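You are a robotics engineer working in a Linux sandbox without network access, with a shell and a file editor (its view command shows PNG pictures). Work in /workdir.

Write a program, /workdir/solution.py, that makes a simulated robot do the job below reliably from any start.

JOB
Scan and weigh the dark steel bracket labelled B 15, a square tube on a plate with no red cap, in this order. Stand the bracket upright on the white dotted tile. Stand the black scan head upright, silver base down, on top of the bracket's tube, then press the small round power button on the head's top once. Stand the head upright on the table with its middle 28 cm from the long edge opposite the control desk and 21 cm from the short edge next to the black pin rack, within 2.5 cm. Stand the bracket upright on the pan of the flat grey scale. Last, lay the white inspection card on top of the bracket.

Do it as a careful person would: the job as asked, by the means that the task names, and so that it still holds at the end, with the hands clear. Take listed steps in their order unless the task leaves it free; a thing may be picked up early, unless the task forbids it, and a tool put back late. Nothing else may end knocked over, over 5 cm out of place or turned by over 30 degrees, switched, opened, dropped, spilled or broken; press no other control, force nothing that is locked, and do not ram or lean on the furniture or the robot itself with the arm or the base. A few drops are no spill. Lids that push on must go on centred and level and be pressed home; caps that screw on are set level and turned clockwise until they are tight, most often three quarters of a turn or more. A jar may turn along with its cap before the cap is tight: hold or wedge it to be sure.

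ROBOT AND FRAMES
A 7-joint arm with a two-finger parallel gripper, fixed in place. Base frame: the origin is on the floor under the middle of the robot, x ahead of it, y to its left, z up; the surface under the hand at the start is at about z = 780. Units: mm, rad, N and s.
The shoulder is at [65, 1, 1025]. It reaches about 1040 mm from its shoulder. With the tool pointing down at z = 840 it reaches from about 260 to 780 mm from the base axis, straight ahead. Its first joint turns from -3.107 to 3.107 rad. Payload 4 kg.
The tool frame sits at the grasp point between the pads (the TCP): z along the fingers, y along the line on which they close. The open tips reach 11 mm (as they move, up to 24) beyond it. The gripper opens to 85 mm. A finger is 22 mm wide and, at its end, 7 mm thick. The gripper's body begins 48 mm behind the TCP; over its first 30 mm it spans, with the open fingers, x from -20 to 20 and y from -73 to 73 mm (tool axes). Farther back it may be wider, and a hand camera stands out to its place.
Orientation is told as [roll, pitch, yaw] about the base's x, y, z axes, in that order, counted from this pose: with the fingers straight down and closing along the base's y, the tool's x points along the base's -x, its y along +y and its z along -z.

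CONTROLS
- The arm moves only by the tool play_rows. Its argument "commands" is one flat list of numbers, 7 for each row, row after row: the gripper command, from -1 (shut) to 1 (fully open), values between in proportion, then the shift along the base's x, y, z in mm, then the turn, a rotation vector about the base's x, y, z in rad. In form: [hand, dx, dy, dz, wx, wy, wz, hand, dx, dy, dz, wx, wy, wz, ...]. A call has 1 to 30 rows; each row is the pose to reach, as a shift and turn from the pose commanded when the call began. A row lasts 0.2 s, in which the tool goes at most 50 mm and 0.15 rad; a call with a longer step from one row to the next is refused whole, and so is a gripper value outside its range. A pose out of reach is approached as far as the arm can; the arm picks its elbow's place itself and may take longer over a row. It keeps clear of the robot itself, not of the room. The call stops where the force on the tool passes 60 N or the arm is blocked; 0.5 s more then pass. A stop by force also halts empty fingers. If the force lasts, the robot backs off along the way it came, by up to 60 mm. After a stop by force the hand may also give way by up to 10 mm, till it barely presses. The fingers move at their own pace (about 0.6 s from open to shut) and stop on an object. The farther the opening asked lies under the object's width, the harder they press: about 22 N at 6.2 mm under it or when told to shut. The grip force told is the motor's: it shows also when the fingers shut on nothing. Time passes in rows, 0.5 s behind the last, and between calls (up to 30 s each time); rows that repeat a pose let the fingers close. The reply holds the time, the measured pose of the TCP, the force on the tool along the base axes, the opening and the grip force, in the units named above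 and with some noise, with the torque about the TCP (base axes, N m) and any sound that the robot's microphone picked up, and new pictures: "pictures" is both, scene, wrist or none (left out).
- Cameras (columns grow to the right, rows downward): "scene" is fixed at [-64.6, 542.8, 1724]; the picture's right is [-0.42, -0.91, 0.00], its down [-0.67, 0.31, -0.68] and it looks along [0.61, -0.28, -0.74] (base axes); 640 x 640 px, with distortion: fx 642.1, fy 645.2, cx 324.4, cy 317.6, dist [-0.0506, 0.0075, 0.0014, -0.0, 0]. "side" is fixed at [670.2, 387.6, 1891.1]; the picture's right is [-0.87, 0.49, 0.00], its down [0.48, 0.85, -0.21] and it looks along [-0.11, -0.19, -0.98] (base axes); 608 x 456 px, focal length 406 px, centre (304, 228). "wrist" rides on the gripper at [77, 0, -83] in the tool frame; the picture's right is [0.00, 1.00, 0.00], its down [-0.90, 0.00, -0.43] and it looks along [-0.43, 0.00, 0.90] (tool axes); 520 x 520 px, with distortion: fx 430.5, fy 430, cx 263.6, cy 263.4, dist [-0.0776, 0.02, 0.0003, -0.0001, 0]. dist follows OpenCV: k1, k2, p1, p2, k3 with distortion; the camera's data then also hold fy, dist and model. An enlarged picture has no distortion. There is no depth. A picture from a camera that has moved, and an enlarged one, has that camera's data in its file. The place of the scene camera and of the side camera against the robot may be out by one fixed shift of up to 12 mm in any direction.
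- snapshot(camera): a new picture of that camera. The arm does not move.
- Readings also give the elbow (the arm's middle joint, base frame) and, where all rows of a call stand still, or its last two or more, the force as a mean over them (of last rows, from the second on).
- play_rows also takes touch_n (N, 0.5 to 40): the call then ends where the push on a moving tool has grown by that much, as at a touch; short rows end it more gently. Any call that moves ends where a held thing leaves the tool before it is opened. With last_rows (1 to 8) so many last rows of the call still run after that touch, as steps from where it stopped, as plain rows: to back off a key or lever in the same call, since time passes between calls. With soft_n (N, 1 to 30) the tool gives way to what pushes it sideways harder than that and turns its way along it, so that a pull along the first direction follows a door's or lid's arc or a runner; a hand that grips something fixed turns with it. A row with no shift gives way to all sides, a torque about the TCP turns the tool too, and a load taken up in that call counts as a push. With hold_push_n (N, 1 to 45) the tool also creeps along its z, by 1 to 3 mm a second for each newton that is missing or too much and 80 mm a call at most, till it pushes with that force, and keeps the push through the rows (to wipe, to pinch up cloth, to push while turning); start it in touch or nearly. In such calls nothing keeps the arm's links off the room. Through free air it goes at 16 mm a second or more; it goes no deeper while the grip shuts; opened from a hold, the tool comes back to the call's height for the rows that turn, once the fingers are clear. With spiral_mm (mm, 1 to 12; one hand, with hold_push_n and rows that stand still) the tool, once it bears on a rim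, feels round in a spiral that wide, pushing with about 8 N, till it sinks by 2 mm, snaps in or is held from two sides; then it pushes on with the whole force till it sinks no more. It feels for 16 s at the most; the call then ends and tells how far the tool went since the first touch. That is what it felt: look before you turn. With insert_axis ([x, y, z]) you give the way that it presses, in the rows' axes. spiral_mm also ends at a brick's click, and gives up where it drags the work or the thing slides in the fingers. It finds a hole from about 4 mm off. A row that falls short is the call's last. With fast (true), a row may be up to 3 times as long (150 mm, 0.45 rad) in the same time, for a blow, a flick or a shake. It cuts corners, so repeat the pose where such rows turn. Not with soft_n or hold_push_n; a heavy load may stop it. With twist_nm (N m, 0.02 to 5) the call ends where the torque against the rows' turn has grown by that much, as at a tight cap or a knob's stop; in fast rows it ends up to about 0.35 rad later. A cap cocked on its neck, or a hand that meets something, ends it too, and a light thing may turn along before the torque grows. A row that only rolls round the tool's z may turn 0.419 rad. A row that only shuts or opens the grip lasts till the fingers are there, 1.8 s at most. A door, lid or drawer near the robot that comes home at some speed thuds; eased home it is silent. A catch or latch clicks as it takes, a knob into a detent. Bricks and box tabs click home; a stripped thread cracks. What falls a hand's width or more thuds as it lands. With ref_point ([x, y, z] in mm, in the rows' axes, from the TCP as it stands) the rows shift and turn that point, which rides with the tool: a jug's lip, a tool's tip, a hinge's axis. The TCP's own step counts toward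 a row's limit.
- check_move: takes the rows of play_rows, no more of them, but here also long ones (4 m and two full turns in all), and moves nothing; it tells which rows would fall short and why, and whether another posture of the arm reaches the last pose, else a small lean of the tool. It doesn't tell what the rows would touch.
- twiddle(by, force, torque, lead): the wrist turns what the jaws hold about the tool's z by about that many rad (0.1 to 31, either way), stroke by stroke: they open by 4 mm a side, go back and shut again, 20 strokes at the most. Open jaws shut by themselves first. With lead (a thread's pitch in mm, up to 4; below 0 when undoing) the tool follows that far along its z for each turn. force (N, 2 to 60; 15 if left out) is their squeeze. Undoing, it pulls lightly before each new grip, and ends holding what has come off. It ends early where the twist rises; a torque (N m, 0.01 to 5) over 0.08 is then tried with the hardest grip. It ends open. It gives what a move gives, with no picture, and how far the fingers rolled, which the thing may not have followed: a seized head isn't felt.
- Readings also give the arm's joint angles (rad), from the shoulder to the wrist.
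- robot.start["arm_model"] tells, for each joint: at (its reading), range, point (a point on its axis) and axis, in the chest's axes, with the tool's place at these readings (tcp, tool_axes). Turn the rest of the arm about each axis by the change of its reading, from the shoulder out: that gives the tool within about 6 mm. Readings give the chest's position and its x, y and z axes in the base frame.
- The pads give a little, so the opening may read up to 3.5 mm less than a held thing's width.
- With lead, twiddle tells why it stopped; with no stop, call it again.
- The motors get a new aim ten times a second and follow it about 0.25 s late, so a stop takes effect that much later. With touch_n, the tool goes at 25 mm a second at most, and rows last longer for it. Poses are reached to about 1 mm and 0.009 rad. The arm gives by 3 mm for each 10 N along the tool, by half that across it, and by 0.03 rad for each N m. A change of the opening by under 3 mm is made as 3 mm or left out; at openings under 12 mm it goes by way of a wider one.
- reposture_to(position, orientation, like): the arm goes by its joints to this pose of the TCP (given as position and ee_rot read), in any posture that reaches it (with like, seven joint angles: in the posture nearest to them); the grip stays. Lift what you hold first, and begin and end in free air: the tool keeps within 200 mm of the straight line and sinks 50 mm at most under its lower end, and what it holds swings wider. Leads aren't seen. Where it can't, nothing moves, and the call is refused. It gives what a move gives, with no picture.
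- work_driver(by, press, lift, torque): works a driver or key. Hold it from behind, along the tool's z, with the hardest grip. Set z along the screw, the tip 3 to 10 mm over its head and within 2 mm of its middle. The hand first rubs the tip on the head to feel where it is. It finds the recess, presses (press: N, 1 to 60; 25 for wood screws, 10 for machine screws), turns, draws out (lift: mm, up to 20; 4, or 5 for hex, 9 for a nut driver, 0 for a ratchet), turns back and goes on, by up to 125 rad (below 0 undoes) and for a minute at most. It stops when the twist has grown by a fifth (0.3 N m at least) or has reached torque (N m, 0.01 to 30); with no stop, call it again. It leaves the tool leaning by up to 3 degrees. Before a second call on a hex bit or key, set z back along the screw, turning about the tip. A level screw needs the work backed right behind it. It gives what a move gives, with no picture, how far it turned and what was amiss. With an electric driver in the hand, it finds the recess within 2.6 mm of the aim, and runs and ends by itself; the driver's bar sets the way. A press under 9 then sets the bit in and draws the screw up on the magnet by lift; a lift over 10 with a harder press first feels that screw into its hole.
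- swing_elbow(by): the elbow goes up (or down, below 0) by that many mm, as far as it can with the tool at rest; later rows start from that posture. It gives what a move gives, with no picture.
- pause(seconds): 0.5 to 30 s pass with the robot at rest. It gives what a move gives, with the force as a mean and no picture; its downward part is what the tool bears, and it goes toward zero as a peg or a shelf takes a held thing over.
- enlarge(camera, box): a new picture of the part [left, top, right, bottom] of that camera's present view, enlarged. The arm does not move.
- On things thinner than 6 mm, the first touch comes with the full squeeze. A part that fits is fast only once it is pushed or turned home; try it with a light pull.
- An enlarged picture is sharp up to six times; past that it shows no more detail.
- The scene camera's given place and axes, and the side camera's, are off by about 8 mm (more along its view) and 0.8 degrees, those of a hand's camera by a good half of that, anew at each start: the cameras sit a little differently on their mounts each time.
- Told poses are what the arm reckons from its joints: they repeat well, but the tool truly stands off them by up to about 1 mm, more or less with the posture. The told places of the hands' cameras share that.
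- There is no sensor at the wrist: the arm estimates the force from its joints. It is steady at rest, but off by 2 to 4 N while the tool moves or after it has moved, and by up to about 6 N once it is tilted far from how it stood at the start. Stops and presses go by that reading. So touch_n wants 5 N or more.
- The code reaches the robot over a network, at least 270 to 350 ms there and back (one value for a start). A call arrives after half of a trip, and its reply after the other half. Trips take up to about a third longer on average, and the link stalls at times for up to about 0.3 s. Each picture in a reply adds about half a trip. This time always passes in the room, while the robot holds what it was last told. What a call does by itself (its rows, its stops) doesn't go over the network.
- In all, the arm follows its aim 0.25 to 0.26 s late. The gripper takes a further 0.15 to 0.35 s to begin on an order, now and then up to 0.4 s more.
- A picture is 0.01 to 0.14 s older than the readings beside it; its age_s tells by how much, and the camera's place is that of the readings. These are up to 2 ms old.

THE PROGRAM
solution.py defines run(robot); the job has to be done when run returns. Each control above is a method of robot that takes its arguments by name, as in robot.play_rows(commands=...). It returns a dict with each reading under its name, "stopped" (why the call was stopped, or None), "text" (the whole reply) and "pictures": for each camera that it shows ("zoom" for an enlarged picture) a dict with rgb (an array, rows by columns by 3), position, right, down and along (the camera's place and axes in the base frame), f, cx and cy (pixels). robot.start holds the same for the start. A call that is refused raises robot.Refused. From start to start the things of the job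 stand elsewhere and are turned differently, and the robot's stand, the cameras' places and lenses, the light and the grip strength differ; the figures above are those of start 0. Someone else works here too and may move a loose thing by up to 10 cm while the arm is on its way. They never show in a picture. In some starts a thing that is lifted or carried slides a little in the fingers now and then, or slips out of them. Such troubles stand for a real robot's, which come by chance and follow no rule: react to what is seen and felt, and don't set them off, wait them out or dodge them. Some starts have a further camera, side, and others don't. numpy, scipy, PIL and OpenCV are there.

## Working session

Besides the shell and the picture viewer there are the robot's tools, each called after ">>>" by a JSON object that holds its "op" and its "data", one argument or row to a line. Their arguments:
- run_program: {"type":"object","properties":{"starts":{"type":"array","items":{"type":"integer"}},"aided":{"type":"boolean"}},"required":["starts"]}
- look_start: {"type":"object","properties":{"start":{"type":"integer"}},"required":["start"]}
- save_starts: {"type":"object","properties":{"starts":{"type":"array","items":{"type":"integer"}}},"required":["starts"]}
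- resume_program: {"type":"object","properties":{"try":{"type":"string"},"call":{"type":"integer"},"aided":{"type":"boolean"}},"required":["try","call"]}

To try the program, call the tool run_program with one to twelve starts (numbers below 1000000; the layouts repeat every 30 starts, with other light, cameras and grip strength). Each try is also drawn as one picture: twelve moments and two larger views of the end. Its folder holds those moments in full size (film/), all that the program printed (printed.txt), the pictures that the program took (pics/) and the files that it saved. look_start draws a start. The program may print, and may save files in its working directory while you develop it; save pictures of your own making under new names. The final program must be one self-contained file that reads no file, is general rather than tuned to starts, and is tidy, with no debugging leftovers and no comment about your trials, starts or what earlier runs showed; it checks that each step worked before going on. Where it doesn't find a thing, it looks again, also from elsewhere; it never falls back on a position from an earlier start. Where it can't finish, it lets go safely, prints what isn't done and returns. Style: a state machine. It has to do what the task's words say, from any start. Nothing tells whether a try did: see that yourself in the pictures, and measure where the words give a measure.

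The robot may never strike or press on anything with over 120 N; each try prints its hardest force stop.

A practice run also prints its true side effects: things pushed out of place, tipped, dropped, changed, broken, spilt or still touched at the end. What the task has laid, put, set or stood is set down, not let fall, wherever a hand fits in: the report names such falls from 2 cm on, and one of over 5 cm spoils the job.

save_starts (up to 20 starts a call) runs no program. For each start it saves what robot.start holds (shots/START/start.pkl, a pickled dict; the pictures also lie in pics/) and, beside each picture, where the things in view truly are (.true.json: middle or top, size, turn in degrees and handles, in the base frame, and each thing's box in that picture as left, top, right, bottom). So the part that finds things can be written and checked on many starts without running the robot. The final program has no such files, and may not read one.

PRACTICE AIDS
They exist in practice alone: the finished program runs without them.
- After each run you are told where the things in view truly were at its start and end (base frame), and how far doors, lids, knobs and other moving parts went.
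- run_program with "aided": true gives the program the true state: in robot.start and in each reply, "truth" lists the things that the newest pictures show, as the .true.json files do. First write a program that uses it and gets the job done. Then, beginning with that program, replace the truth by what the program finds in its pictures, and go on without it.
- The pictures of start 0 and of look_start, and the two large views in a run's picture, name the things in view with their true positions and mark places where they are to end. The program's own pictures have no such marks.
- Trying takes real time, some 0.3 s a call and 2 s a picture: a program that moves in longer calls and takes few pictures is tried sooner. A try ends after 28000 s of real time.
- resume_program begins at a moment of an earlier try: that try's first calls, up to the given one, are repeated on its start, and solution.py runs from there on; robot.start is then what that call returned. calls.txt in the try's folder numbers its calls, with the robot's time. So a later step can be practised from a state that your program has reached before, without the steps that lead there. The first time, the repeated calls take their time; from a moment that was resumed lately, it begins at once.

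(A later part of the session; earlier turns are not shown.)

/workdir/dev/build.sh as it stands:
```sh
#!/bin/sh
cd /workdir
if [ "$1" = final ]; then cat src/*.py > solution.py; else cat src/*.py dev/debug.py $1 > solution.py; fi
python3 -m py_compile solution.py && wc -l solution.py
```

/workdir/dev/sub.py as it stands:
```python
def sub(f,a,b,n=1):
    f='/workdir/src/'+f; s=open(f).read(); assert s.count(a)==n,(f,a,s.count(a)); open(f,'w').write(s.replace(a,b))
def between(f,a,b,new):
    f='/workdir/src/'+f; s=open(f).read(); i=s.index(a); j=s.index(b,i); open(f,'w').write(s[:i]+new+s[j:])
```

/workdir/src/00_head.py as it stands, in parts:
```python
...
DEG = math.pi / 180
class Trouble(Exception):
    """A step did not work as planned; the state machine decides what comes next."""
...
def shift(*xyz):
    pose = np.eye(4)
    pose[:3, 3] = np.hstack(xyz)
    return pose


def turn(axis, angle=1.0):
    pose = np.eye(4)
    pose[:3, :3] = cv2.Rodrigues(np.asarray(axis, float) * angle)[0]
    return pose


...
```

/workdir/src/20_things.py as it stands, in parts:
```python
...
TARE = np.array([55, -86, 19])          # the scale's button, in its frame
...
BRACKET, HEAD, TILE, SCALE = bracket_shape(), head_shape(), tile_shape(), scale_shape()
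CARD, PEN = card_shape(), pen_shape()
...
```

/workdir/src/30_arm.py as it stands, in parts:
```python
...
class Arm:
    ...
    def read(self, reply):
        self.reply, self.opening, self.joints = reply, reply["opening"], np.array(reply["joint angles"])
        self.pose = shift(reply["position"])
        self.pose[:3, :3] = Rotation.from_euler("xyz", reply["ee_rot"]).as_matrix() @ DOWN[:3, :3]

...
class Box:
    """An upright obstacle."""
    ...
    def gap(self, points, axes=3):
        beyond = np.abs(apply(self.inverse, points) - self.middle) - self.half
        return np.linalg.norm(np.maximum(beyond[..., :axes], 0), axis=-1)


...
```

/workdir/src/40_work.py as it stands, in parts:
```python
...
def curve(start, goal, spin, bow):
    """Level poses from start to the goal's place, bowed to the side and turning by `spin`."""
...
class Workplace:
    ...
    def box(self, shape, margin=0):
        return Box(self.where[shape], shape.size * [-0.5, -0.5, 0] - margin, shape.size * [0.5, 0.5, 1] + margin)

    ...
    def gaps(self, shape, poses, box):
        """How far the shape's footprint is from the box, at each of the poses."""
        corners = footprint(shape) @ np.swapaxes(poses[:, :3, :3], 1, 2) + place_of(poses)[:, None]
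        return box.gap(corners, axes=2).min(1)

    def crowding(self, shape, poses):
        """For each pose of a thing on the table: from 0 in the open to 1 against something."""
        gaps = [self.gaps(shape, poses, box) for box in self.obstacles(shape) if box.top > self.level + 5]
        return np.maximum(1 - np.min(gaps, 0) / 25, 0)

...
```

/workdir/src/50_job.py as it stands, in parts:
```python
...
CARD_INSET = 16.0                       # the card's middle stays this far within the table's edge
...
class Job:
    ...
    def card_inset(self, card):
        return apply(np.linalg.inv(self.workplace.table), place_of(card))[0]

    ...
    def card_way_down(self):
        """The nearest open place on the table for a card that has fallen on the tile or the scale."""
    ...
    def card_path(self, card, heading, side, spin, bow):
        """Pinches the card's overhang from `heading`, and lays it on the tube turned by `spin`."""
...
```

```bash
cd /workdir; cat dev/drops.py; cat dev/debug.py; cat dev/resume.py; cat dev/sub.py; ls runs | tail -12
```

```text
# ---- practice only: lets the carried thing fall over an edge, again and again
def _run(robot):
    job, rng = Job(robot), np.random.default_rng(int(abs(robot.start['position'][0]) * 10))
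    move, todo = Arm.move, {'n': 0}

    def dropping(self, *poses, **options):
        if len(poses) > 10 and self.asked_opening == SHUT and todo['n']:
            shape = todo['shape']
            in_hand = np.linalg.inv(self.pose) @ upright(job.where[shape], 0)
            things = np.array([p @ np.linalg.inv(todo['grip']) for p in poses])
            boxes = [job.workplace.box(s) for s in (TILE, SCALE)]
            ks = [k for k, p in enumerate(things) if any(4 < b.gap(place_of(p), axes=2) < 45 for b in boxes)
                  and (shape is BRACKET or job.workplace.gaps(HEAD, p[None], job.workplace.box(BRACKET))[0] > 0)]
            if shape is HEAD:
                ks = [k for k, p in enumerate(things) if job.workplace.gaps(HEAD, p[None], job.workplace.box(BRACKET))[0] > 0 and k > 3]
            if shape is CARD:
                ks = [k for k, p in enumerate(things) if any(b.gap(place_of(p), axes=2) < 25 for b in boxes) and apart(p, job.where[BRACKET]) > 80]
            if ks:
                todo['n'] -= 1
                move(self, *poses[:rng.choice(ks) + 1], **options)
                self.set_opening(min(self.opening + 9, OPEN))
                if shape is CARD:
                    self.glide(backed(self.pose, 40), speed=200)
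                print('DROPPED', shape.name)
                raise Trouble('dropped')
        return move(self, *poses, **options)
    Arm.move = dropping
    holding = Job.holding

    @contextlib.contextmanager
    def hold(self, shape, width, within, take, route):
        todo['shape'], todo['grip'] = shape, np.linalg.inv(self.where[shape]) @ take
        set_opening = self.arm.set_opening
        with holding(self, shape, width, within, take, route):
            self.arm.set_opening = lambda o: set_opening(o if o else self.arm.opening)
            try:
                yield
            finally:
                if self.arm.asked_opening == SHUT:
                    del self.arm.set_opening
    Job.holding = hold

    def attempt(name):
        for _ in range(5):
            try:
                return getattr(job, name)()
            except (Trouble, robot.Refused) as e:
                print('Could not', name, e)
                job.arm.__dict__.pop('set_opening', None)
                job.back_off()
                if 'nowhere' in str(e) or 'from there' in str(e):
                    raise SystemError
    try:
        for name in ('calibrate', 'measure_table', 'survey'):
            attempt(name)
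        for name, todo['n'] in PLAN:
            attempt(name)
        for _ in range(3):
            todo['n'] = 1
            print('CARD ROUND')
            while attempt('card_to_edge') is State.CARD_TO_EDGE:
                pass
            with contextlib.suppress(Trouble):
                job.card_to_bracket()
            job.arm.__dict__.pop('set_opening', None)
            job.back_off()
        job.run(State.CARD_TO_EDGE)
    except SystemError:
        pass


PLAN = [('bracket_to_tile', 1), ('head_to_bracket', 1), ('head_to_table', 2), ('bracket_to_scale', 1)]


# ---- development logging (not part of the final program)
import time as _time
np.set_printoptions(precision=1, suppress=True, linewidth=200)
_NAMES = {'welded bracket': BRACKET, 'black scan head': HEAD, 'calibration tile': TILE, 'parts scale pan': SCALE, 'index card': CARD}
_KNOWN = ('time_s', 'position', 'ee_rot', 'wrist_force', 'ft_torque', 'opening', 'finger_force', 'joint angles', 'elbow',
          'chest position', 'chest axes', "joints allow a turn about the tool's z of")


class _Logged:
    def __init__(self, robot):
        self.robot, self.start, self.Refused, self.n, self.truth, self.told = robot, robot.start, robot.Refused, 0, {}, {}
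        self.shots, self.state, self.last = [], '', {k: robot.start[k] for k in ('position', 'ee_rot', 'opening')}

    def __getattr__(self, name):
        def call(**kw):
            try:
                r = getattr(self.robot, name)(**kw)
            except self.Refused as e:
                print('   . REFUSED', name, str(e)[:200])
                raise
            self.n += 1
            note = ''
            for t in r.get('truth', []):
                if t['name'] in _NAMES:
                    sh = _NAMES[t['name']]
                    c = t.get('centre', t.get('top'))
                    z = t['foot_top_z'][0] if 'foot_top_z' in t else 780
                    self.truth[sh] = stand(c[0], c[1] + (18 if sh is SCALE else 0), z, t['yaw'] * DEG) @ shift(-8.75 * (sh is BRACKET), 0, 0)
                    now = (*c, t['yaw'], t.get('tilt', 0))
                    if sh in self.told and np.abs(np.subtract(now, self.told[sh])).max() > 1.5:
                        note += f' [{sh.name} {now}]'
                    self.told[sh] = now
                elif t['name'] == 'welding table top':
                    self.corner = np.array(t['top']) - [445, 670, 0]
                elif t.get('now') and t['name'] not in ('near clamp arm', 'air supply valve'):
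                    note += f" [{t['name']} {t['now']}]"
            if name in ('snapshot', 'enlarge'):
                print(f'   . {self.n} {name} {kw}{note}')
                for cam, pic in r['pictures'].items():
                    self.shots.append((cam, list(pic['position']), pic['age_s'] if 'age_s' in pic else 0, self.state, self.last,
                                       {t['name']: t for t in r.get('truth', []) if t['name'] in _NAMES}))
                with open('shots.pkl', 'wb') as f:
                    __import__('pickle').dump(self.shots, f)
                return r
            self.last = {k: r[k] for k in ('position', 'ee_rot', 'opening')}
            extra = [l[:70] for l in r['text'].split('\n') if l.split(':')[0] not in _KNOWN and not l.startswith('mean force')]
            opts = {k: v for k, v in kw.items() if k not in ('commands', 'position', 'orientation', 'like')}
            print(f"   . {self.n} {r['time_s']:.0f}s {name[:4]} {len(kw.get('commands', [])) // 7} {opts or ''} p{r['position']} F{r['wrist_force']} T{r['ft_torque']} op {r['opening']} {r['finger_force']}",
                  'q', ' '.join(f'{a:.1f}' for a in r['joint angles']), extra or '', note)
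            return r
        return call


def _error(robot, shape, pose):
    if shape not in robot.truth:
        return ''
    t = robot.truth[shape]
    d = place_of(pose) - place_of(t)
    return f"err {d} {wrap(yaw_of(pose) - yaw_of(t), math.pi if shape is CARD else 2 * math.pi) / DEG:.1f}"


_search, _run = search, run


def run(robot):
    global search
    robot = _Logged(robot)

    def search(shape, view, *a, **k):
        pose, merit = _search(shape, view, *a, **k)
        if pose is not None:
            print(f'  SEE {shape.name} {merit:.2f} {place_of(pose)} {yaw_of(pose) / DEG:.0f}', _error(robot, shape, pose))
        return pose, merit

    sight = Eyes.match

    def sighted(self, shape, view, guess, within, step=7.0):
        merit, pose = sight(self, shape, view, guess, within, step)
        print(f'  SIGHT {shape.name} {within} {merit:.2f}', 'MISSED' * (merit < shape.least), f'{place_of(pose)} {_error(robot, shape, pose)}')
        return merit, pose
    Eyes.match = sighted

    def confirm(self, shape):
        pose, merit = settle(shape, [self.workplace.where[shape]], self.wrist_view())
        print('confirm', shape.name, round(merit, 2), round(apart(pose, self.workplace.where[shape]), 1))
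        return merit > 0.25
    Eyes.confirm = confirm

    def wrap_state(name):
        method = getattr(Job, name)

        def logged(self):
            print(f'STATE {name} cpu {_time.process_time():.0f}')
            robot.state = name
            result = method(self)
            if name == 'calibrate':
                m = self.eyes.mount
                print('  MOUNT', m[:3, 3], Rotation.from_matrix(m[:3, :3]).as_rotvec() / DEG, 'level', self.workplace.level, _error(robot, TILE, self.where[TILE]))
                np.save('mount.npy', m)
            if name == 'measure_table':
                print('  TABLE', place_of(self.workplace.table), yaw_of(self.workplace.table) / DEG, getattr(robot, 'corner', ''))
            return result
        setattr(Job, name, logged)

    for state in State:
        if hasattr(Job, state.name.lower()):
            wrap_state(state.name.lower())
    rank = Pilot.rank

    def ranked(self, options, *a):
        t0 = _time.process_time()
        plans = rank(self, options, *a)
        if plans:
            o = plans[0].option
            o = [(round(x.cost, 1), x.width, round(x.skew / DEG)) if isinstance(x, Grip) else np.round(place_of(x) if np.ndim(x) == 2 else x, 2).tolist() for x in (o if isinstance(o, tuple) else [o])]
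            print(f'  PLAN {plans[0].cost - min(c for c, _ in options):.1f} {o} {plans[0].posture} cpu {_time.process_time() - t0:.1f}')
        return plans
    Pilot.rank = ranked
    import sys

    class Tee:
        def __init__(self):
            self.file, self.out = open('log.txt', 'w'), sys.stdout

        def write(self, text):
            self.file.write(text)
            self.file.flush()
            if text.startswith(('Could', 'Not done', 'The job')):
                self.out.write(text[:110] + '\n')

        def flush(self):
            pass
    with contextlib.redirect_stdout(Tee()):
        _run(robot)
"""python3 dev/resume.py RUN_DIR STATE : builds a solution.py that begins in STATE with what that run knew."""
import sys,re,pickle,os,numpy as np
d,state=sys.argv[1:3]
start=int(d.rstrip('/').split('start')[-1])
log=open(d+'/log.txt').read()
t=re.search(r'TABLE \[(.*?)\] (\S+)',log); level=float(re.search(r'level (\S+)',log)[1])
st=pickle.load(open(f'/workdir/shots/{start%30}/start.pkl','rb'))
open('/tmp/resume_tail.py','w').write(f'''

def _run(robot):
    print('arm_model' in robot.start)
    robot.start.setdefault('arm_model', {st['arm_model']!r})
    job = Job(robot)
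    job.eyes.mount, job.eyes.calibrated = np.array({np.load(d+'/mount.npy').tolist()}), True
    job.workplace.level = {level}
    job.workplace.table = stand(*{[float(x) for x in t[1].split()]}, {float(t[2])} * DEG)
    for shape in (TILE, SCALE, HEAD, BRACKET):
        job.eyes.find(shape)
    job.run(State.{state})
''')
os.system('sh /workdir/dev/build.sh /tmp/resume_tail.py')
def sub(f,a,b,n=1):
    f='/workdir/src/'+f; s=open(f).read(); assert s.count(a)==n,(f,a,s.count(a)); open(f,'w').write(s.replace(a,b))
def between(f,a,b,new):
    f='/workdir/src/'+f; s=open(f).read(); i=s.index(a); j=s.index(b,i); open(f,'w').write(s[:i]+new+s[j:])
021_start114
021_start115
021_start116
021_start118
021_start119
021_start121
022_start130
022_start137
023_start126
023_start139
023_start141
023_start149
```

```bash
cd /workdir; cat > /tmp/e.py <<'EOF'
exec(open('/workdir/dev/sub.py').read())
between('50_job.py','    def card_way_down(self):','    def card_path(','''    def card_way_down(self):
        """The nearest open place on the table for a card that has fallen on the tile or the scale."""
        card, workplace = self.where[CARD], self.workplace
        if card[2, 0] > 0:
            card = card @ turn(Z, math.pi)      # the fingers then press on its lower half
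        tare = Box(self.where[SCALE], TARE - 12, TARE + 12)
        loose = [workplace.box(shape) for shape in (BRACKET, HEAD, PEN) if shape in self.where]
        for distance, heading in itertools.product(range(40, 190, 20), range(0, 360, 15)):
            way = turn(Z, heading * DEG)[:3, 0]
            poses = curve(card, shift(distance * way) @ card, 0, 0)
            to_tare, *to_loose = [workplace.gaps(CARD, poses, box) for box in [tare, *loose]]
            # A leaning card stays over the button, not on it, as long as it goes downhill.
            spares_tare = to_tare.min() > 0 or way @ card[:3, 2] > 0.08 and np.diff(to_tare).min() >= 0
            if (spares_tare and all(gap[3:].min() > min(gap[0], 5) for gap in to_loose)
                    and workplace.crowding(CARD, poses)[-1] < 0.4 and self.card_inset(poses[-1]) > CARD_INSET):
                return poses[-1]
        raise Trouble("the card can't be slid from there without pressing or pushing something")

''')
EOF
python3 /tmp/e.py; for s in 126 139 141 149; do echo == $s; grep -n "DROPPED card\|from there\|CARD ROUND" runs/023_start$s/log.txt; grep -n "SIGHT card" runs/023_start$s/log.txt | tail -3; tail -3 runs/023_start$s/calls.txt; done
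```

```text
== 126
503:CARD ROUND
611:DROPPED card
616:CARD ROUND
1193:DROPPED card
1198:CARD ROUND
1246:Could not card_to_edge the card can't be slid from there without pressing or pushing something
1184:  SIGHT card 130 1.02  [290.1 606.8 780. ] err [2.1 0.8 0. ] -0.4
1222:  SIGHT card 270 0.63 MISSED [521.7 443.1 794.1] err [ 0.7  0.1 16.1] 0.2
1245:  SIGHT card 270 0.88  [521.2 443.3 794. ] err [ 0.2  0.3 16. ] 0.2
394 1032.3 s play_rows
395 1036.4 s play_rows
396 1038.0 s play_rows
== 139
440:CARD ROUND
563:DROPPED card
568:CARD ROUND
586:Could not card_to_edge the card can't be slid from there without pressing or pushing something
550:  SIGHT card 130 1.01  [242.4 761.5 779.6] err [-1.6  1.5 -0.4] -0.1
554:  SIGHT card 130 1.02  [241.7 762.  779.6] err [-2.3  2.  -0.4] 0.1
585:  SIGHT card 270 0.65  [581.8 459.4 792.9] err [-0.2  1.4 14.9] -0.1
269 669.2 s play_rows
270 673.2 s play_rows
271 674.8 s play_rows
== 141
1211:CARD ROUND
1313:DROPPED card
1318:CARD ROUND
1349:Could not card_to_edge the card can't be slid from there without pressing or pushing something
1299:  SIGHT card 130 1.02  [192.1 710.1 779.2] err [ 0.1  1.1 -0.8] -0.3
1303:  SIGHT card 130 1.02  [193.1 711.  779.2] err [ 1.1  2.  -0.8] -0.4
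1348:  SIGHT card 270 0.71  [527.6 315.4 792.5] err [ 0.6  0.4 14.5] 0.3
315 919.4 s play_rows
316 923.4 s play_rows
317 925.0 s play_rows
== 149
505:CARD ROUND
621:DROPPED card
626:CARD ROUND
851:DROPPED card
856:CARD ROUND
887:Could not card_to_edge the card can't be slid from there without pressing or pushing something
838:  SIGHT card 130 1.03  [192.1 762.  780.8] err [ 0.1 -0.   0.8] 0.4
842:  SIGHT card 130 1.02  [192.2 762.5 780.8] err [0.2 0.5 0.8] 0.5
886:  SIGHT card 270 0.74  [438.5 400.9 797.9] err [ 0.5 -0.1 19.9] -0.3
347 893.9 s play_rows
348 897.9 s play_rows
349 899.6 s play_rows
```

```bash
cd /workdir; sed -i 's/    job.run(State.{state})/    job.workplace.handled.add(CARD)\n    job.run(State.{state})/' dev/resume.py; python3 dev/resume.py runs/023_start139 CARD_TO_EDGE
```

```text
1559 solution.py
```

>>> {"op": "resume_program", "data": {
  "try": "023_start139",
  "call": 271,
  "aided": true
}}

```text
start 139: the program ran to its end; ended at 1206 s after 209 calls; force stops 0; side effects: none; picture: runs/024_start139/film.png
truly, at the start (base frame, mm): welded bracket middle [354.0, 35.0, 815.0], turned -2.0 degrees; calibration tile middle [270.0, 284.0, 788.0], turned 56.0 degrees; black scan head middle [611.0, 180.0, 868.0], turned -90.0 degrees; scan head power button middle [630.0, 132.0, 923.0], slid to -0.0 (shut 0.0, open 2.0); welding table top top [665.0, 390.0, 780.0], turned 180.0 degrees; parts scale pan top [700.0, 378.0, 798.0], turned 180.0 degrees; index card middle [544.0, 598.0, 781.0], turned 137.0 degrees; pack catch lever middle [611.0, 191.0, 964.0], turned to 0.0 degrees (shut 0.0, open 90.0)
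truly, at the end (base frame, mm): welded bracket middle [707.0, 379.0, 833.0], turned -2.0 degrees; calibration tile middle [270.0, 284.0, 788.0], turned 56.0 degrees; black scan head middle [503.0, -69.0, 868.0], turned -115.0 degrees; scan head power button middle [499.0, -121.0, 923.0], slid to -0.0 (shut 0.0, open 2.0); welding table top top [665.0, 390.0, 780.0], turned 180.0 degrees; parts scale pan top [700.0, 378.0, 798.0], turned 180.0 degrees; index card middle [550.0, 499.0, 781.0], turned 180.0 degrees; parts scale tare button middle [645.0, 482.0, 799.0], slid to -0.0 (shut 0.0, open 2.0); parts scale middle [700.0, 396.0, 789.0], turned 180.0 degrees; marker pen middle [730.0, 716.0, 789.0], turned 180.0 degrees
truly, parts that move: scan head power button slides from 0 (shut) to 2 (open) mm: -0 at the start, -0 to -0 on the way, -0 at the end; pack catch lever turns from 0 (shut) to 90 (open) degrees: 0 at the start, 0 to 0 on the way, 0 at the end; parts scale tare button slides from 0 (shut) to 2 (open) mm: -0 at the start, -0 to -0 on the way, -0 at the end; emergency stop button slides from 0 (shut) to 8 (open) mm: 0 at the start, 0 to 0 on the way, 0 at the end; reset button slides from 0 (shut) to 4 (open) mm: -0 at the start, -0 to -0 on the way, -0 at the end; hatch down button slides from 0 (shut) to 4 (open) mm: -0 at the start, -0 to -0 on the way, -0 at the end; near clamp lever turns from 0 (shut) to 90 (open) degrees: 0 at the start, 0 to 0 on the way, 0 at the end; far clamp lever turns from 0 (shut) to 90 (open) degrees: 0 at the start, 0 to 0 on the way, 0 at the end
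Not done:
```

```bash
cd /workdir; cat runs/024_start139/printed.txt; grep -v "^  SEE" runs/024_start139/log.txt | cut -c1-200 | sed -n 20,140p
```

```text
Not done:
  PLAN 0.0 [-1.73] None cpu 0.1
   . 10 702s play 22  p[770.4, -195.2, 1027.8] F[-0.3, -1.5, -0.2] T[-0.06, 0.05, -0.03] op 85.3 0.0 q -0.4 0.8 -0.2 0.7 -0.0 1.2 -1.4  
   . 11 snapshot {'camera': 'wrist'}
  SIGHT scale 270 0.40 MISSED [ 883.7 -194.6  779.6] err [ 183.7 -590.6   -0.4] 90.3
  PLAN 0.0 [0.63] None cpu 0.1
   . 12 709s play 26  p[443.7, 254.9, 1045.9] F[-0.1, -0.5, -0.2] T[-0.12, 0.06, 0.25] op 85.3 0.0 q 0.2 0.6 -0.7 1.2 0.3 1.6 -0.3  
   . 13 711s play 3  p[430.6, 272.7, 1046.1] F[-0.2, -0.9, -0.9] T[-0.17, -0.03, 0.1] op 85.3 0.2 q 0.2 0.6 -0.7 1.2 0.3 1.6 -0.3  
   . 14 snapshot {'camera': 'wrist'}
  SIGHT scale 270 0.28 MISSED [312.2  28.  779.6] err [-387.8 -368.    -0.4] 90.4
  PLAN 0.0 [0.37] None cpu 0.1
   . 15 715s play 12  p[666.7, 236.6, 1045.6] F[0.6, -1.5, -1.1] T[-0.01, 0.01, 0.04] op 85.3 0.0 q 0.2 0.8 -0.6 0.7 0.5 1.6 -0.2  
   . 16 snapshot {'camera': 'wrist'}
  SIGHT scale 270 0.35 MISSED [701.9 445.7 779.6] err [ 1.9 49.7 -0.4] 179.3
  PLAN 0.0 [0.97] None cpu 0.1
   . 17 721s play 16  p[399.1, 499.9, 1048.8] F[-0.3, -0.9, -0.1] T[0.09, -0.12, 0.11] op 85.3 0.1 q 0.8 0.8 -0.7 0.7 0.5 1.7 -0.2  
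   . 18 snapshot {'camera': 'wrist'}
  SIGHT scale 270 0.29 MISSED [225.  330.2 779.6] err [-475.   -65.8   -0.4] -125.9
  PLAN 0.0 [0.66] None cpu 0.1
   . 19 726s play 12  p[631.7, 446.5, 1033.3] F[-0.1, -1.2, -0.4] T[-0.04, -0.07, 0.11] op 85.3 0.0 q 0.5 0.9 -0.7 0.7 0.6 1.3 -0.2  
   . 20 snapshot {'camera': 'wrist'}
  SIGHT scale 270 0.49 MISSED [700.2 398.  779.6] err [ 0.2  2.  -0.4] 1.1
  PLAN 0.0 [0.56] None cpu 0.0
   . 21 729s play 7  p[645.6, 363.8, 1041.0] F[-1.0, -2.1, -0.6] T[0.12, 0.1, -0.01] op 85.3 0.0 q 0.4 0.9 -0.6 0.7 0.5 1.4 -0.2  
   . 22 snapshot {'camera': 'wrist'}
  SIGHT scale 270 0.59  [700.2 397.9 779.6] err [ 0.2  1.9 -0.4] 0.2
   . 23 snapshot {'camera': 'scene'}
  SIGHT scan head 700 0.74  [506.9 -78.2 779.6] err [ 3.9 -9.2 -0.4] -0.3
  PLAN 0.5 [-1.77] None cpu 0.1
   . 24 740s play 26  p[501.0, -109.0, 1133.7] F[-0.5, -1.4, 0.2] T[-0.03, -0.07, -0.03] op 85.3 0.1 q -0.5 0.4 -0.2 1.2 -0.1 1.6 -1.5  
   . 25 741s play 2  p[499.1, -115.5, 1135.1] F[-1.3, -1.0, 0.2] T[0.02, -0.28, -0.02] op 85.3 0.0 q -0.5 0.4 -0.2 1.1 -0.1 1.7 -1.5  
   . 26 snapshot {'camera': 'wrist'}
  SIGHT scan head 270 0.80  [503.5 -69.8 779.6] err [ 0.5 -0.8 -0.4] -0.5
   . 27 snapshot {'camera': 'scene'}
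  SIGHT bracket 700 0.63  [697.5 371.4 797.6] err [-0.7 -7.9 -0.4] 0.4
  PLAN 0.0 [0.53] None cpu 0.1
   . 28 751s play 26  p[636.9, 331.5, 1083.7] F[-0.6, -2.1, -0.6] T[0.02, -0.2, 0.11] op 85.3 0.0 q 0.3 0.8 -0.7 0.7 0.5 1.5 -0.2  
   . 29 752s play 2  p[639.2, 337.1, 1083.1] F[-0.2, -2.3, -0.1] T[0.05, -0.14, 0.18] op 85.3 0.1 q 0.3 0.8 -0.7 0.7 0.5 1.5 -0.2  
   . 30 snapshot {'camera': 'wrist'}
  SIGHT bracket 270 0.73  [698.5 380.7 797.6] err [ 0.3  1.4 -0.4] 0.3
STATE card_to_edge cpu 18
   . 31 snapshot {'camera': 'scene'}
  SIGHT card 700 0.78  [585.8 447.1 779.6] err [  3.8 -10.9   1.6] -1.4
  PLAN 0.0 [0.7] None cpu 0.1
   . 32 757s play 8  p[557.9, 424.1, 1037.9] F[-0.3, -1.2, -0.5] T[0.07, 0.05, 0.16] op 85.3 0.1 q 0.5 0.9 -0.7 0.7 0.5 1.6 -0.2  
   . 33 snapshot {'camera': 'wrist'}
  SIGHT card 270 0.64 MISSED [582.  459.4 793.1] err [-0.   1.4 15.1] -0.1
   . 34 snapshot {'camera': 'scene'}
  SIGHT card 700 0.78  [585.9 447.2 779.6] err [  3.9 -10.8   1.6] -1.3
  PLAN 0.0 [-0.8] None cpu 0.1
   . 35 766s play 20  p[582.3, 395.2, 1036.0] F[-0.1, -1.0, 0.0] T[-0.19, -0.01, 0.07] op 85.3 0.0 q 0.4 0.8 -0.5 0.7 0.2 1.5 -1.5  
   . 36 snapshot {'camera': 'wrist'}
  SIGHT card 270 0.69  [584.1 457.3 793.5] err [ 2.1 -0.7 15.5] -0.3
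  PLAN 0.0 [5.24, 0.0] None cpu 0.2
   . 37 774s play 26  p[546.1, 433.8, 1035.8] F[-0.1, -1.5, 0.0] T[-0.09, -0.1, 0.11] op 85.3 0.2 q 0.5 0.9 -0.8 0.6 0.6 1.7 0.6  
   . 38 776s play 7  p[539.4, 441.6, 1036.0] F[-1.2, -1.4, 0.1] T[0.07, -0.09, 0.12] op 85.3 0.0 q 0.5 0.9 -0.9 0.7 0.7 1.6 1.0  
   . 39 snapshot {'camera': 'wrist'}
  SIGHT card 130 0.90  [581.  457.6 792.4] err [-1.  -0.4 14.4] 0.0
   . 40 780s play 8  p[551.9, 454.4, 936.8] F[-0.7, -1.1, -0.8] T[-0.14, -0.21, 0.01] op 85.3 0.1 q 0.5 1.0 -0.8 0.7 0.7 1.5 1.0  
   . 41 snapshot {'camera': 'wrist'}
  SIGHT card 130 0.92  [580.8 458.  792.6] err [-1.2  0.  14.6] 0.0
   . 42 784s play 8  p[538.0, 441.5, 1035.2] F[-0.1, -1.4, -0.7] T[0.02, 0.02, 0.0] op 85.3 0.0 q 0.5 0.9 -0.9 0.7 0.7 1.6 1.0  
  PLAN 0.0 [5.24, 0.0] None cpu 0.2
   . 43 786s play 5  p[536.9, 442.0, 1035.4] F[-0.6, -1.2, -0.2] T[0.01, -0.05, 0.0] op 85.3 0.0 q 0.5 0.9 -0.9 0.7 0.7 1.6 1.0  
   . 44 snapshot {'camera': 'wrist'}
  SIGHT card 130 0.90  [581.3 457.4 792.1] err [-0.7 -0.6 14.1] 0.0
  PLAN 0.0 [5.24, 0.0] None cpu 0.2
   . 45 790s play 5  p[538.1, 441.7, 1035.0] F[-1.0, -1.3, -0.4] T[-0.01, -0.12, -0.02] op 85.3 0.1 q 0.5 0.9 -0.9 0.7 0.7 1.6 1.0  
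   . 46 snapshot {'camera': 'wrist'}
  SIGHT card 130 0.90  [581.  457.6 792.4] err [-1.  -0.4 14.4] -0.0
   . 47 795s play 8  p[551.6, 454.6, 936.0] F[-0.9, -1.3, -0.4] T[-0.1, -0.01, 0.14] op 85.3 0.1 q 0.5 1.0 -0.8 0.7 0.7 1.5 1.0  
   . 48 snapshot {'camera': 'wrist'}
  SIGHT card 130 0.92  [580.9 458.1 792.6] err [-1.1  0.1 14.6] 0.1
   . 49 799s play 8  p[537.6, 441.7, 1036.1] F[0.4, -1.0, -1.0] T[0.05, 0.13, -0.09] op 85.3 0.0 q 0.5 0.9 -0.9 0.7 0.7 1.6 1.0  
  PLAN 0.0 [5.24, 0.0] None cpu 0.2
   . 50 801s play 5  p[537.6, 441.7, 1035.8] F[0.2, -1.1, -1.0] T[0.07, 0.1, -0.09] op 85.3 0.1 q 0.5 0.9 -0.9 0.7 0.7 1.6 1.0  
   . 51 snapshot {'camera': 'wrist'}
  SIGHT card 130 0.90  [581.  457.7 792.5] err [-1.  -0.3 14.5] 0.1
   . 52 806s play 8  p[551.9, 455.2, 936.3] F[-0.7, -0.3, -0.9] T[-0.03, -0.13, 0.13] op 85.3 0.1 q 0.5 1.0 -0.8 0.7 0.7 1.5 1.0  
   . 53 snapshot {'camera': 'wrist'}
  SIGHT card 130 0.92  [581.  458.  792.5] err [-1.   0.  14.5] 0.0
   . 54 810s play 4  p[551.8, 455.2, 936.5] F[-0.8, -0.5, -1.0] T[0.0, -0.14, 0.13] op 34.5 0.0 q 0.5 1.0 -0.8 0.7 0.7 1.5 1.0  
   . 55 812s play 9  p[557.2, 460.7, 841.3] F[-0.8, -1.0, -0.3] T[-0.02, -0.22, 0.02] op 34.5 0.1 q 0.5 1.2 -0.8 0.7 0.7 1.5 1.0  
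   . 56 snapshot {'camera': 'wrist'}
confirm card 0.61 0.3
   . 57 817s play 23 {'touch_n': 6} p[558.3, 460.3, 816.2] F[-1.6, -0.2, 1.5] T[-0.13, -0.19, -0.07] op 34.5 0.1 q 0.5 1.2 -0.8 0.7 0.7 1.4 1.0 ['stopped in row 17: the force on the tool changed by as
   . 58 818s play 3 {'hold_push_n': 12} p[559.1, 460.8, 814.7] F[0.1, -1.3, 8.9] T[0.0, -0.39, -0.02] op 35.1 1.4 q 0.5 1.2 -0.8 0.7 0.7 1.4 1.0  
   . 59 824s play 26 {'hold_push_n': 12} p[521.0, 482.0, 808.3] F[2.4, -2.9, 10.6] T[-0.15, -0.49, -0.06] op 35.1 1.3 q 0.6 1.2 -0.8 0.8 0.7 1.3 0.9   [card (578.0, 461.0, 792.0, 176.0, 11)]
   . 60 827s play 8 {'hold_push_n': 12} p[511.3, 487.7, 806.4] F[2.8, -5.2, 11.2] T[0.21, -0.35, -0.09] op 35.1 1.6 q 0.6 1.2 -0.8 0.8 0.7 1.3 0.9  
   . 61 829s play 6  p[506.3, 488.8, 817.4] F[-1.0, -1.3, -1.0] T[0.25, -0.23, -0.09] op 34.5 0.1 q 0.6 1.2 -0.8 0.8 0.7 1.4 0.9  
   . 62 831s play 4  p[506.5, 488.7, 817.4] F[-1.0, -1.3, -0.8] T[0.24, -0.23, -0.09] op 85.3 0.1 q 0.6 1.2 -0.8 0.8 0.7 1.4 0.9  
   . 63 834s play 11  p[494.0, 473.2, 1036.0] F[0.2, -0.2, -1.5] T[-0.25, 0.06, 0.02] op 85.3 0.0 q 0.6 0.9 -0.8 0.7 0.6 1.6 0.9  
   . 64 snapshot {'camera': 'wrist'}
  SIGHT card 130 0.91  [575.4 461.9 792.1] err [-1.6 -0.1 14.1] 0.2
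STATE card_to_edge cpu 35
  PLAN 0.0 [0.73] None cpu 0.0
   . 65 840s play 17  p[545.7, 435.6, 1049.7] F[-1.6, -1.0, 0.5] T[-0.19, -0.2, -0.06] op 85.3 0.1 q 0.5 0.8 -0.6 0.7 0.5 1.6 -0.2  
   . 66 snapshot {'camera': 'wrist'}
  SIGHT card 270 0.70  [576.4 463.8 792.1] err [-0.6  1.8 14.1] 0.1
  PLAN 0.0 [0.52, 0.0] None cpu 0.2
   . 67 848s play 26  p[534.9, 445.3, 1037.9] F[0.0, -1.2, -0.1] T[-0.05, 0.03, 0.0] op 85.3 0.0 q 0.5 0.9 -1.0 0.7 0.8 1.6 2.1  
   . 68 850s play 7  p[532.6, 447.0, 1035.2] F[-0.6, -1.1, -0.7] T[-0.05, -0.2, -0.14] op 85.3 0.0 q 0.5 0.9 -1.0 0.7 0.8 1.6 2.5  
   . 69 snapshot {'camera': 'wrist'}
  SIGHT card 130 0.93  [577.5 460.4 792.2] err [ 0.5 -1.6 14.2] 0.1
   . 70 854s play 8  p[549.0, 458.0, 935.8] F[0.1, -0.3, -0.3] T[-0.13, 0.06, 0.01] op 85.3 0.0 q 0.5 1.1 -1.0 0.7 0.9 1.6 2.5  
   . 71 snapshot {'camera': 'wrist'}
  SIGHT card 130 0.93  [576.9 460.6 792.3] err [-0.1 -1.4 14.3] 0.2
   . 72 858s play 4  p[548.9, 458.1, 936.0] F[0.3, -0.3, -0.1] T[-0.12, 0.07, 0.01] op 33.9 0.0 q 0.5 1.1 -1.0 0.7 0.9 1.6 2.5  
   . 73 861s play 9  p[553.6, 462.3, 842.5] F[0.2, -1.5, -0.4] T[0.03, 0.02, 0.19] op 33.9 0.2 q 0.5 1.2 -1.0 0.7 0.9 1.5 2.5  
   . 74 snapshot {'camera': 'wrist'}
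confirm card 0.61 0.8
   . 75 866s play 24 {'touch_n': 6} p[552.4, 462.2, 814.7] F[-0.4, -0.3, 1.2] T[-0.08, -0.14, -0.01] op 33.9 0.1 q 0.5 1.3 -1.0 0.8 0.9 1.4 2.5 ['stopped in row 18: the force on the tool changed by as
   . 76 867s play 3 {'hold_push_n': 12} p[552.8, 462.2, 813.8] F[-3.2, -2.8, 10.7] T[-0.25, -0.28, -0.09] op 34.8 1.5 q 0.5 1.3 -1.0 0.8 0.9 1.4 2.5  
   . 77 873s play 26 {'hold_push_n': 12} p[525.1, 494.3, 808.9] F[2.4, -4.8, 10.1] T[-0.37, -0.31, 0.0] op 35.1 3.7 q 0.6 1.3 -1.0 0.7 0.9 1.4 2.4   [card (573.0, 469.0, 791.0, 179.0, 11)]
   . 78 876s play 10 {'hold_push_n': 12} p[514.5, 505.5, 807.0] F[2.2, -5.3, 11.1] T[-0.39, -0.28, -0.13] op 35.7 3.7 q 0.6 1.3 -1.0 0.7 0.9 1.4 2.4   [card (572.0, 471.0, 791.0, 179.0, 11)]
   . 79 878s play 6  p[510.0, 507.8, 817.4] F[-1.0, -0.5, -0.1] T[-0.16, -0.09, -0.14] op 33.9 0.1 q 0.6 1.3 -1.0 0.7 0.9 1.5 2.4  
   . 80 880s play 4  p[510.2, 507.6, 817.8] F[-0.7, -0.2, 0.4] T[-0.18, -0.06, -0.13] op 85.3 0.0 q 0.6 1.3 -1.0 0.7 0.9 1.5 2.4  
   . 81 884s play 11  p[491.7, 487.3, 1034.8] F[-0.1, -1.2, -2.0] T[0.07, -0.17, 0.09] op 85.3 0.1 q 0.6 0.9 -1.0 0.7 0.8 1.6 2.4  
   . 82 snapshot {'camera': 'wrist'}
  SIGHT card 130 0.93  [572.2 469.7 791.3] err [ 1.2 -1.3 13.3] -0.4
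STATE card_to_edge cpu 40
  PLAN 0.0 [0.74] None cpu 0.1
```

View /workdir/runs/024_start139/film.png

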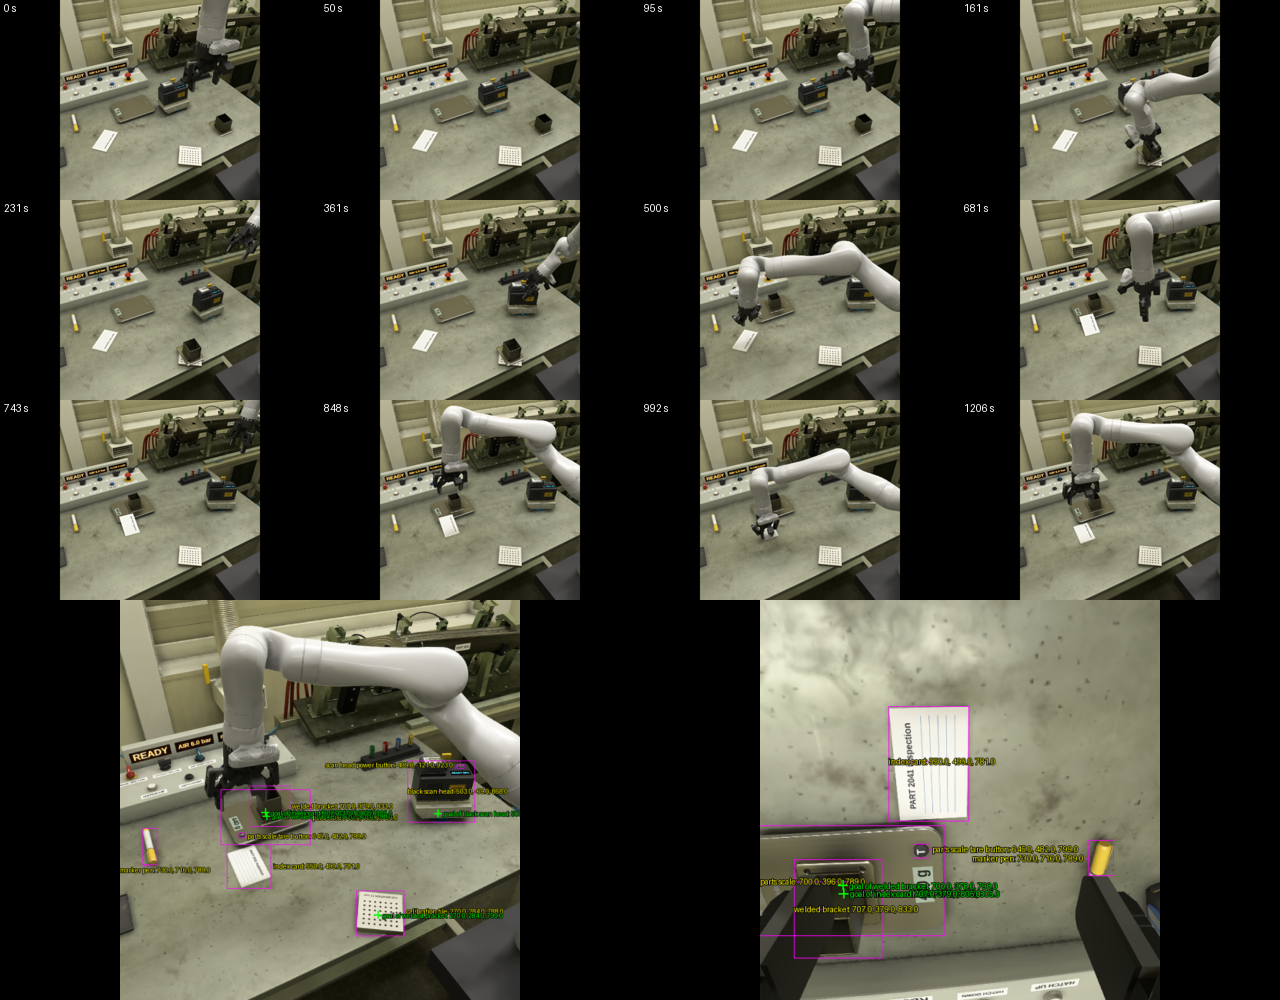

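```bash
cd /workdir; grep -v "^  SEE" runs/024_start139/log.txt | cut -c1-230 | sed -n '140,$p' | grep "hold_push\|touch_n\|STATE\|Could"; echo; grep "hold_push" runs/021_start11[456]/log.txt | cut -c1-250 | head -40
```

```text
   . 98 925s play 23 {'touch_n': 6} p[546.8, 470.7, 812.5] F[-1.1, -1.8, 0.7] T[-0.03, -0.01, 0.15] op 34.5 0.1 q 0.5 1.2 -0.9 0.7 0.8 1.4 2.0 ['stopped in row 18: the force on the tool changed by as much as was ask'] 
   . 99 928s play 3 {'hold_push_n': 12} p[547.1, 473.1, 810.7] F[-1.5, -1.2, 8.8] T[0.12, -0.08, 0.18] op 44.4 2.6 q 0.5 1.2 -0.9 0.7 0.8 1.4 2.0  
   . 100 934s play 25 {'hold_push_n': 12} p[512.1, 481.6, 806.6] F[3.2, -2.8, 10.8] T[-0.02, -0.13, 0.08] op 33.6 2.0 q 0.5 1.2 -0.9 0.9 0.8 1.3 1.9   [card (566.0, 474.0, 790.0, 179.0, 10)]
STATE card_to_edge cpu 47
   . 121 985s play 23 {'touch_n': 6} p[540.8, 473.2, 812.0] F[-1.0, -1.7, 1.8] T[0.06, -0.07, 0.16] op 33.6 0.1 q 0.5 1.2 -0.9 0.8 0.8 1.4 2.0 ['stopped in row 18: the force on the tool changed by as much as was ask'] 
   . 122 986s play 3 {'hold_push_n': 12} p[540.9, 473.5, 811.5] F[-3.3, -3.7, 9.9] T[-0.04, -0.11, 0.16] op 34.5 1.7 q 0.5 1.2 -0.9 0.8 0.8 1.4 2.0  
   . 123 992s play 25 {'hold_push_n': 12} p[511.1, 495.1, 806.5] F[3.1, -3.8, 10.8] T[-0.27, -0.13, 0.06] op 34.5 1.6 q 0.6 1.2 -0.8 0.8 0.8 1.3 2.0   [card (563.0, 477.0, 790.0, 179.0, 10)]
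STATE card_to_edge cpu 54
   . 144 1044s play 22 {'touch_n': 6} p[538.4, 476.6, 811.8] F[-0.1, -1.0, 1.5] T[-0.06, 0.17, -0.1] op 34.8 0.3 q 0.5 1.2 -0.8 0.7 0.8 1.4 2.0 ['stopped in row 18: the force on the tool changed by as much as was ask'] 
   . 145 1046s play 3 {'hold_push_n': 12} p[538.6, 478.0, 811.6] F[-2.7, -2.7, 10.6] T[-0.12, 0.19, -0.04] op 34.8 2.8 q 0.5 1.2 -0.8 0.8 0.8 1.4 2.0  
   . 146 1049s play 25 {'hold_push_n': 12} p[531.9, 485.8, 810.8] F[-2.0, -1.2, 1.0] T[0.15, -0.2, -0.02] op 33.9 0.0 q 0.6 1.2 -0.8 0.7 0.8 1.4 2.0 ['stopped in row 11: the held thing left the tool; the commanded pose is']  [card
STATE card_to_edge cpu 61
   . 162 1089s play 22 {'touch_n': 6} p[535.8, 480.0, 811.4] F[-0.3, -1.8, 0.0] T[0.05, -0.1, -0.04] op 34.5 0.2 q 0.6 1.2 -0.8 0.8 0.8 1.4 2.0 ['stopped in row 18: the force on the tool changed by as much as was ask'] 
   . 163 1091s play 3 {'hold_push_n': 12} p[535.6, 481.5, 810.8] F[-1.4, 0.3, 10.4] T[-0.17, -0.02, -0.05] op 35.1 1.9 q 0.6 1.2 -0.8 0.8 0.8 1.4 2.0  
   . 164 1095s play 25 {'hold_push_n': 12} p[526.3, 492.4, 810.1] F[-1.1, -1.2, 0.3] T[0.1, -0.03, 0.02] op 33.1 0.0 q 0.6 1.2 -0.8 0.7 0.8 1.4 2.0 ['stopped in row 14: the held thing left the tool; the commanded pose is']  [card 
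STATE card_to_edge cpu 65
   . 185 1145s play 22 {'touch_n': 6} p[535.1, 483.8, 811.4] F[-0.8, -1.9, 1.8] T[-0.07, -0.17, 0.04] op 33.6 0.0 q 0.6 1.2 -0.8 0.7 0.8 1.4 2.0 ['stopped in row 18: the force on the tool changed by as much as was ask'] 
   . 186 1146s play 3 {'hold_push_n': 12} p[534.7, 483.9, 810.7] F[-2.4, -2.3, 10.8] T[-0.14, -0.28, 0.04] op 34.5 0.9 q 0.6 1.2 -0.8 0.7 0.8 1.4 2.0  
   . 187 1152s play 25 {'hold_push_n': 12} p[511.2, 510.9, 807.0] F[2.8, -4.2, 11.5] T[-0.46, -0.31, 0.11] op 34.8 3.1 q 0.6 1.2 -0.8 0.7 0.8 1.4 2.0   [card (555.0, 489.0, 789.0, 180.0, 9)]
STATE card_to_edge cpu 72
   . 203 1193s play 22 {'touch_n': 6} p[530.7, 488.6, 811.0] F[-1.1, -1.6, 1.3] T[0.21, -0.12, 0.08] op 34.5 0.7 q 0.6 1.2 -0.8 0.7 0.7 1.4 2.0 ['stopped in row 17: the force on the tool changed by as much as was ask'] 
   . 204 1194s play 3 {'hold_push_n': 12} p[530.7, 489.0, 810.2] F[-4.1, -4.8, 11.1] T[0.08, -0.16, 0.07] op 35.1 2.3 q 0.6 1.2 -0.8 0.7 0.7 1.4 2.0  
   . 205 1198s play 26 {'hold_push_n': 12} p[520.3, 508.7, 805.2] F[0.1, -1.4, 0.5] T[0.11, 0.13, -0.05] op 33.6 0.1 q 0.6 1.2 -0.8 0.7 0.7 1.4 2.0 ['stopped in row 14: the held thing left the tool; the commanded pose is']  [card 

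runs/021_start114/log.txt:   . 127 330s play 3 {'hold_push_n': 12} p[558.3, 300.2, 804.4] F[-1.7, -1.9, 12.4] T[0.08, 0.07, 0.02] op 35.3 1.7 q 0.2 1.0 -0.8 1.3 0.7 1.1 -0.0  
runs/021_start114/log.txt:   . 128 334s play 19 {'hold_push_n': 12} p[473.9, 393.8, 804.3] F[3.4, -1.6, 10.0] T[0.03, 0.01, -0.11] op 35.3 1.5 q 0.4 1.0 -0.7 1.3 0.7 1.1 -0.3   [card (482.0, 360.0, 781.0, 83.0, 0)]
runs/021_start114/log.txt:   . 141 361s play 3 {'hold_push_n': 12} p[481.1, 384.1, 804.5] F[-1.1, -1.1, 12.7] T[-0.1, 0.16, 0.12] op 34.8 1.4 q 0.4 1.0 -0.8 1.3 0.8 1.1 0.2  
runs/021_start114/log.txt:   . 142 365s play 18 {'hold_push_n': 12} p[405.6, 472.9, 804.4] F[3.3, -3.1, 11.6] T[0.13, 0.11, 0.03] op 35.5 2.1 q 0.6 1.0 -0.7 1.3 0.7 1.1 -0.1   [card (403.0, 448.0, 781.0, 74.0, 0)]
runs/021_start114/log.txt:   . 155 391s play 3 {'hold_push_n': 12} p[407.3, 470.8, 804.5] F[-1.9, -3.6, 13.1] T[0.08, 0.0, 0.13] op 34.3 1.9 q 0.6 1.0 -0.7 1.3 0.7 1.1 -0.1  
runs/021_start114/log.txt:   . 156 395s play 19 {'hold_push_n': 12} p[325.9, 565.0, 804.1] F[5.0, -2.0, 13.1] T[-0.09, 0.24, 0.12] op 35.3 3.6 q 0.9 1.1 -0.6 1.1 0.6 1.2 -0.5   [card (315.0, 544.0, 781.0, 56.0, 0)]
runs/021_start114/log.txt:   . 169 420s play 3 {'hold_push_n': 12} p[325.2, 565.2, 804.6] F[-1.6, -2.6, 11.9] T[0.04, 0.04, 0.0] op 35.3 1.2 q 0.9 1.1 -0.6 1.1 0.6 1.2 -0.5   [card (311.0, 546.0, 781.0, 56.0, 0)]
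runs/021_start114/log.txt:   . 170 425s play 23 {'hold_push_n': 12} p[214.1, 684.4, 804.4] F[5.4, -0.4, 12.4] T[-0.39, 0.14, 0.1] op 34.3 2.2 q 1.2 1.2 -0.5 0.6 0.4 1.4 -1.1   [card (195.0, 669.0, 781.0, 26.0, 0)]
runs/021_start115/log.txt:   . 125 342s play 3 {'hold_push_n': 12} p[680.6, 553.5, 807.5] F[-2.5, -1.8, 10.4] T[0.1, 0.19, 0.18] op 33.7 0.4 q 0.8 1.3 -0.5 0.4 0.9 1.1 -1.1   [card (661.0, 564.0, 781.0, -27.0, 0)]
runs/021_start115/log.txt:   . 126 347s play 20 {'hold_push_n': 12} p[571.4, 608.4, 806.7] F[6.5, -2.5, 22.0] T[-0.07, 0.3, 0.29] op 34.7 2.0 q 0.9 1.2 -0.4 0.8 1.0 0.9 -1.2   [card (551.0, 615.0, 781.0, -16.0, 0)]
runs/021_start115/log.txt:   . 139 374s play 3 {'hold_push_n': 12} p[569.0, 610.6, 807.6] F[-2.3, -1.3, 8.9] T[0.05, -0.1, 0.11] op 34.4 0.3 q 0.9 1.3 -0.5 0.5 0.8 1.2 -0.9   [card (544.0, 617.0, 781.0, -16.0, 0)]
runs/021_start115/log.txt:   . 140 379s play 20 {'hold_push_n': 12} p[453.2, 668.1, 807.2] F[3.8, -1.6, 14.0] T[-0.15, 0.16, 0.1] op 34.0 1.3 q 1.0 1.2 -0.5 0.7 0.8 1.1 -0.9   [card (433.0, 665.0, 781.0, -1.0, 0)]
runs/021_start115/log.txt:   . 153 406s play 3 {'hold_push_n': 12} p[457.2, 666.7, 807.2] F[-2.0, -1.0, 9.7] T[-0.14, 0.08, -0.06] op 34.4 0.4 q 1.0 1.2 -0.5 0.7 0.8 1.1 -0.9  
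runs/021_start115/log.txt:   . 154 412s play 23 {'hold_push_n': 12} p[316.3, 737.1, 807.2] F[5.1, -4.4, 12.4] T[0.4, 0.25, 0.3] op 35.3 2.1 q 1.1 1.2 -0.6 0.8 0.8 1.0 -0.7   [card (303.0, 724.0, 781.0, 22.0, 0)]
runs/021_start115/log.txt:   . 167 437s play 3 {'hold_push_n': 12} p[325.4, 733.7, 808.9] F[-1.0, 0.1, 4.6] T[-0.21, 0.0, 0.21] op 33.7 0.0 q 1.3 1.3 -0.4 0.4 0.7 1.3 -1.1  
runs/021_start115/log.txt:   . 168 440s play 6 {'hold_push_n': 12} p[316.9, 737.0, 807.4] F[4.1, -3.5, 10.8] T[0.28, 0.38, 0.16] op 34.0 1.3 q 1.3 1.3 -0.4 0.5 0.7 1.2 -1.1   [card (291.0, 725.0, 781.0, 25.0, 0)]
runs/021_start116/log.txt:   . 145 392s play 3 {'hold_push_n': 12} p[531.0, 360.5, 805.1] F[-2.4, -1.4, 11.5] T[-0.02, 0.05, -0.17] op 34.4 1.0 q 0.5 0.9 -0.3 1.2 0.2 1.0 -2.4  
runs/021_start116/log.txt:   . 146 397s play 19 {'hold_push_n': 12} p[408.8, 315.2, 804.9] F[4.8, 0.6, 12.2] T[-0.1, 0.12, -0.09] op 35.3 3.3 q 0.6 0.7 -0.2 1.8 0.2 0.7 -2.6   [card (402.0, 317.0, 781.0, 174.0, 0)]
runs/021_start116/log.txt:   . 159 426s play 3 {'hold_push_n': 12} p[421.8, 314.0, 805.2] F[-3.0, 0.6, 12.4] T[-0.14, -0.09, -0.02] op 34.4 1.1 q 0.4 0.8 -0.5 1.7 0.5 0.8 -1.2  
runs/021_start116/log.txt:   . 160 430s play 17 {'hold_push_n': 12} p[312.5, 278.1, 805.1] F[2.5, 0.8, 11.5] T[0.02, 0.01, -0.03] op 34.7 1.7 q 0.5 0.6 -0.4 2.1 0.5 0.6 -1.4   [card (294.0, 285.0, 781.0, 171.0, 0)]
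```

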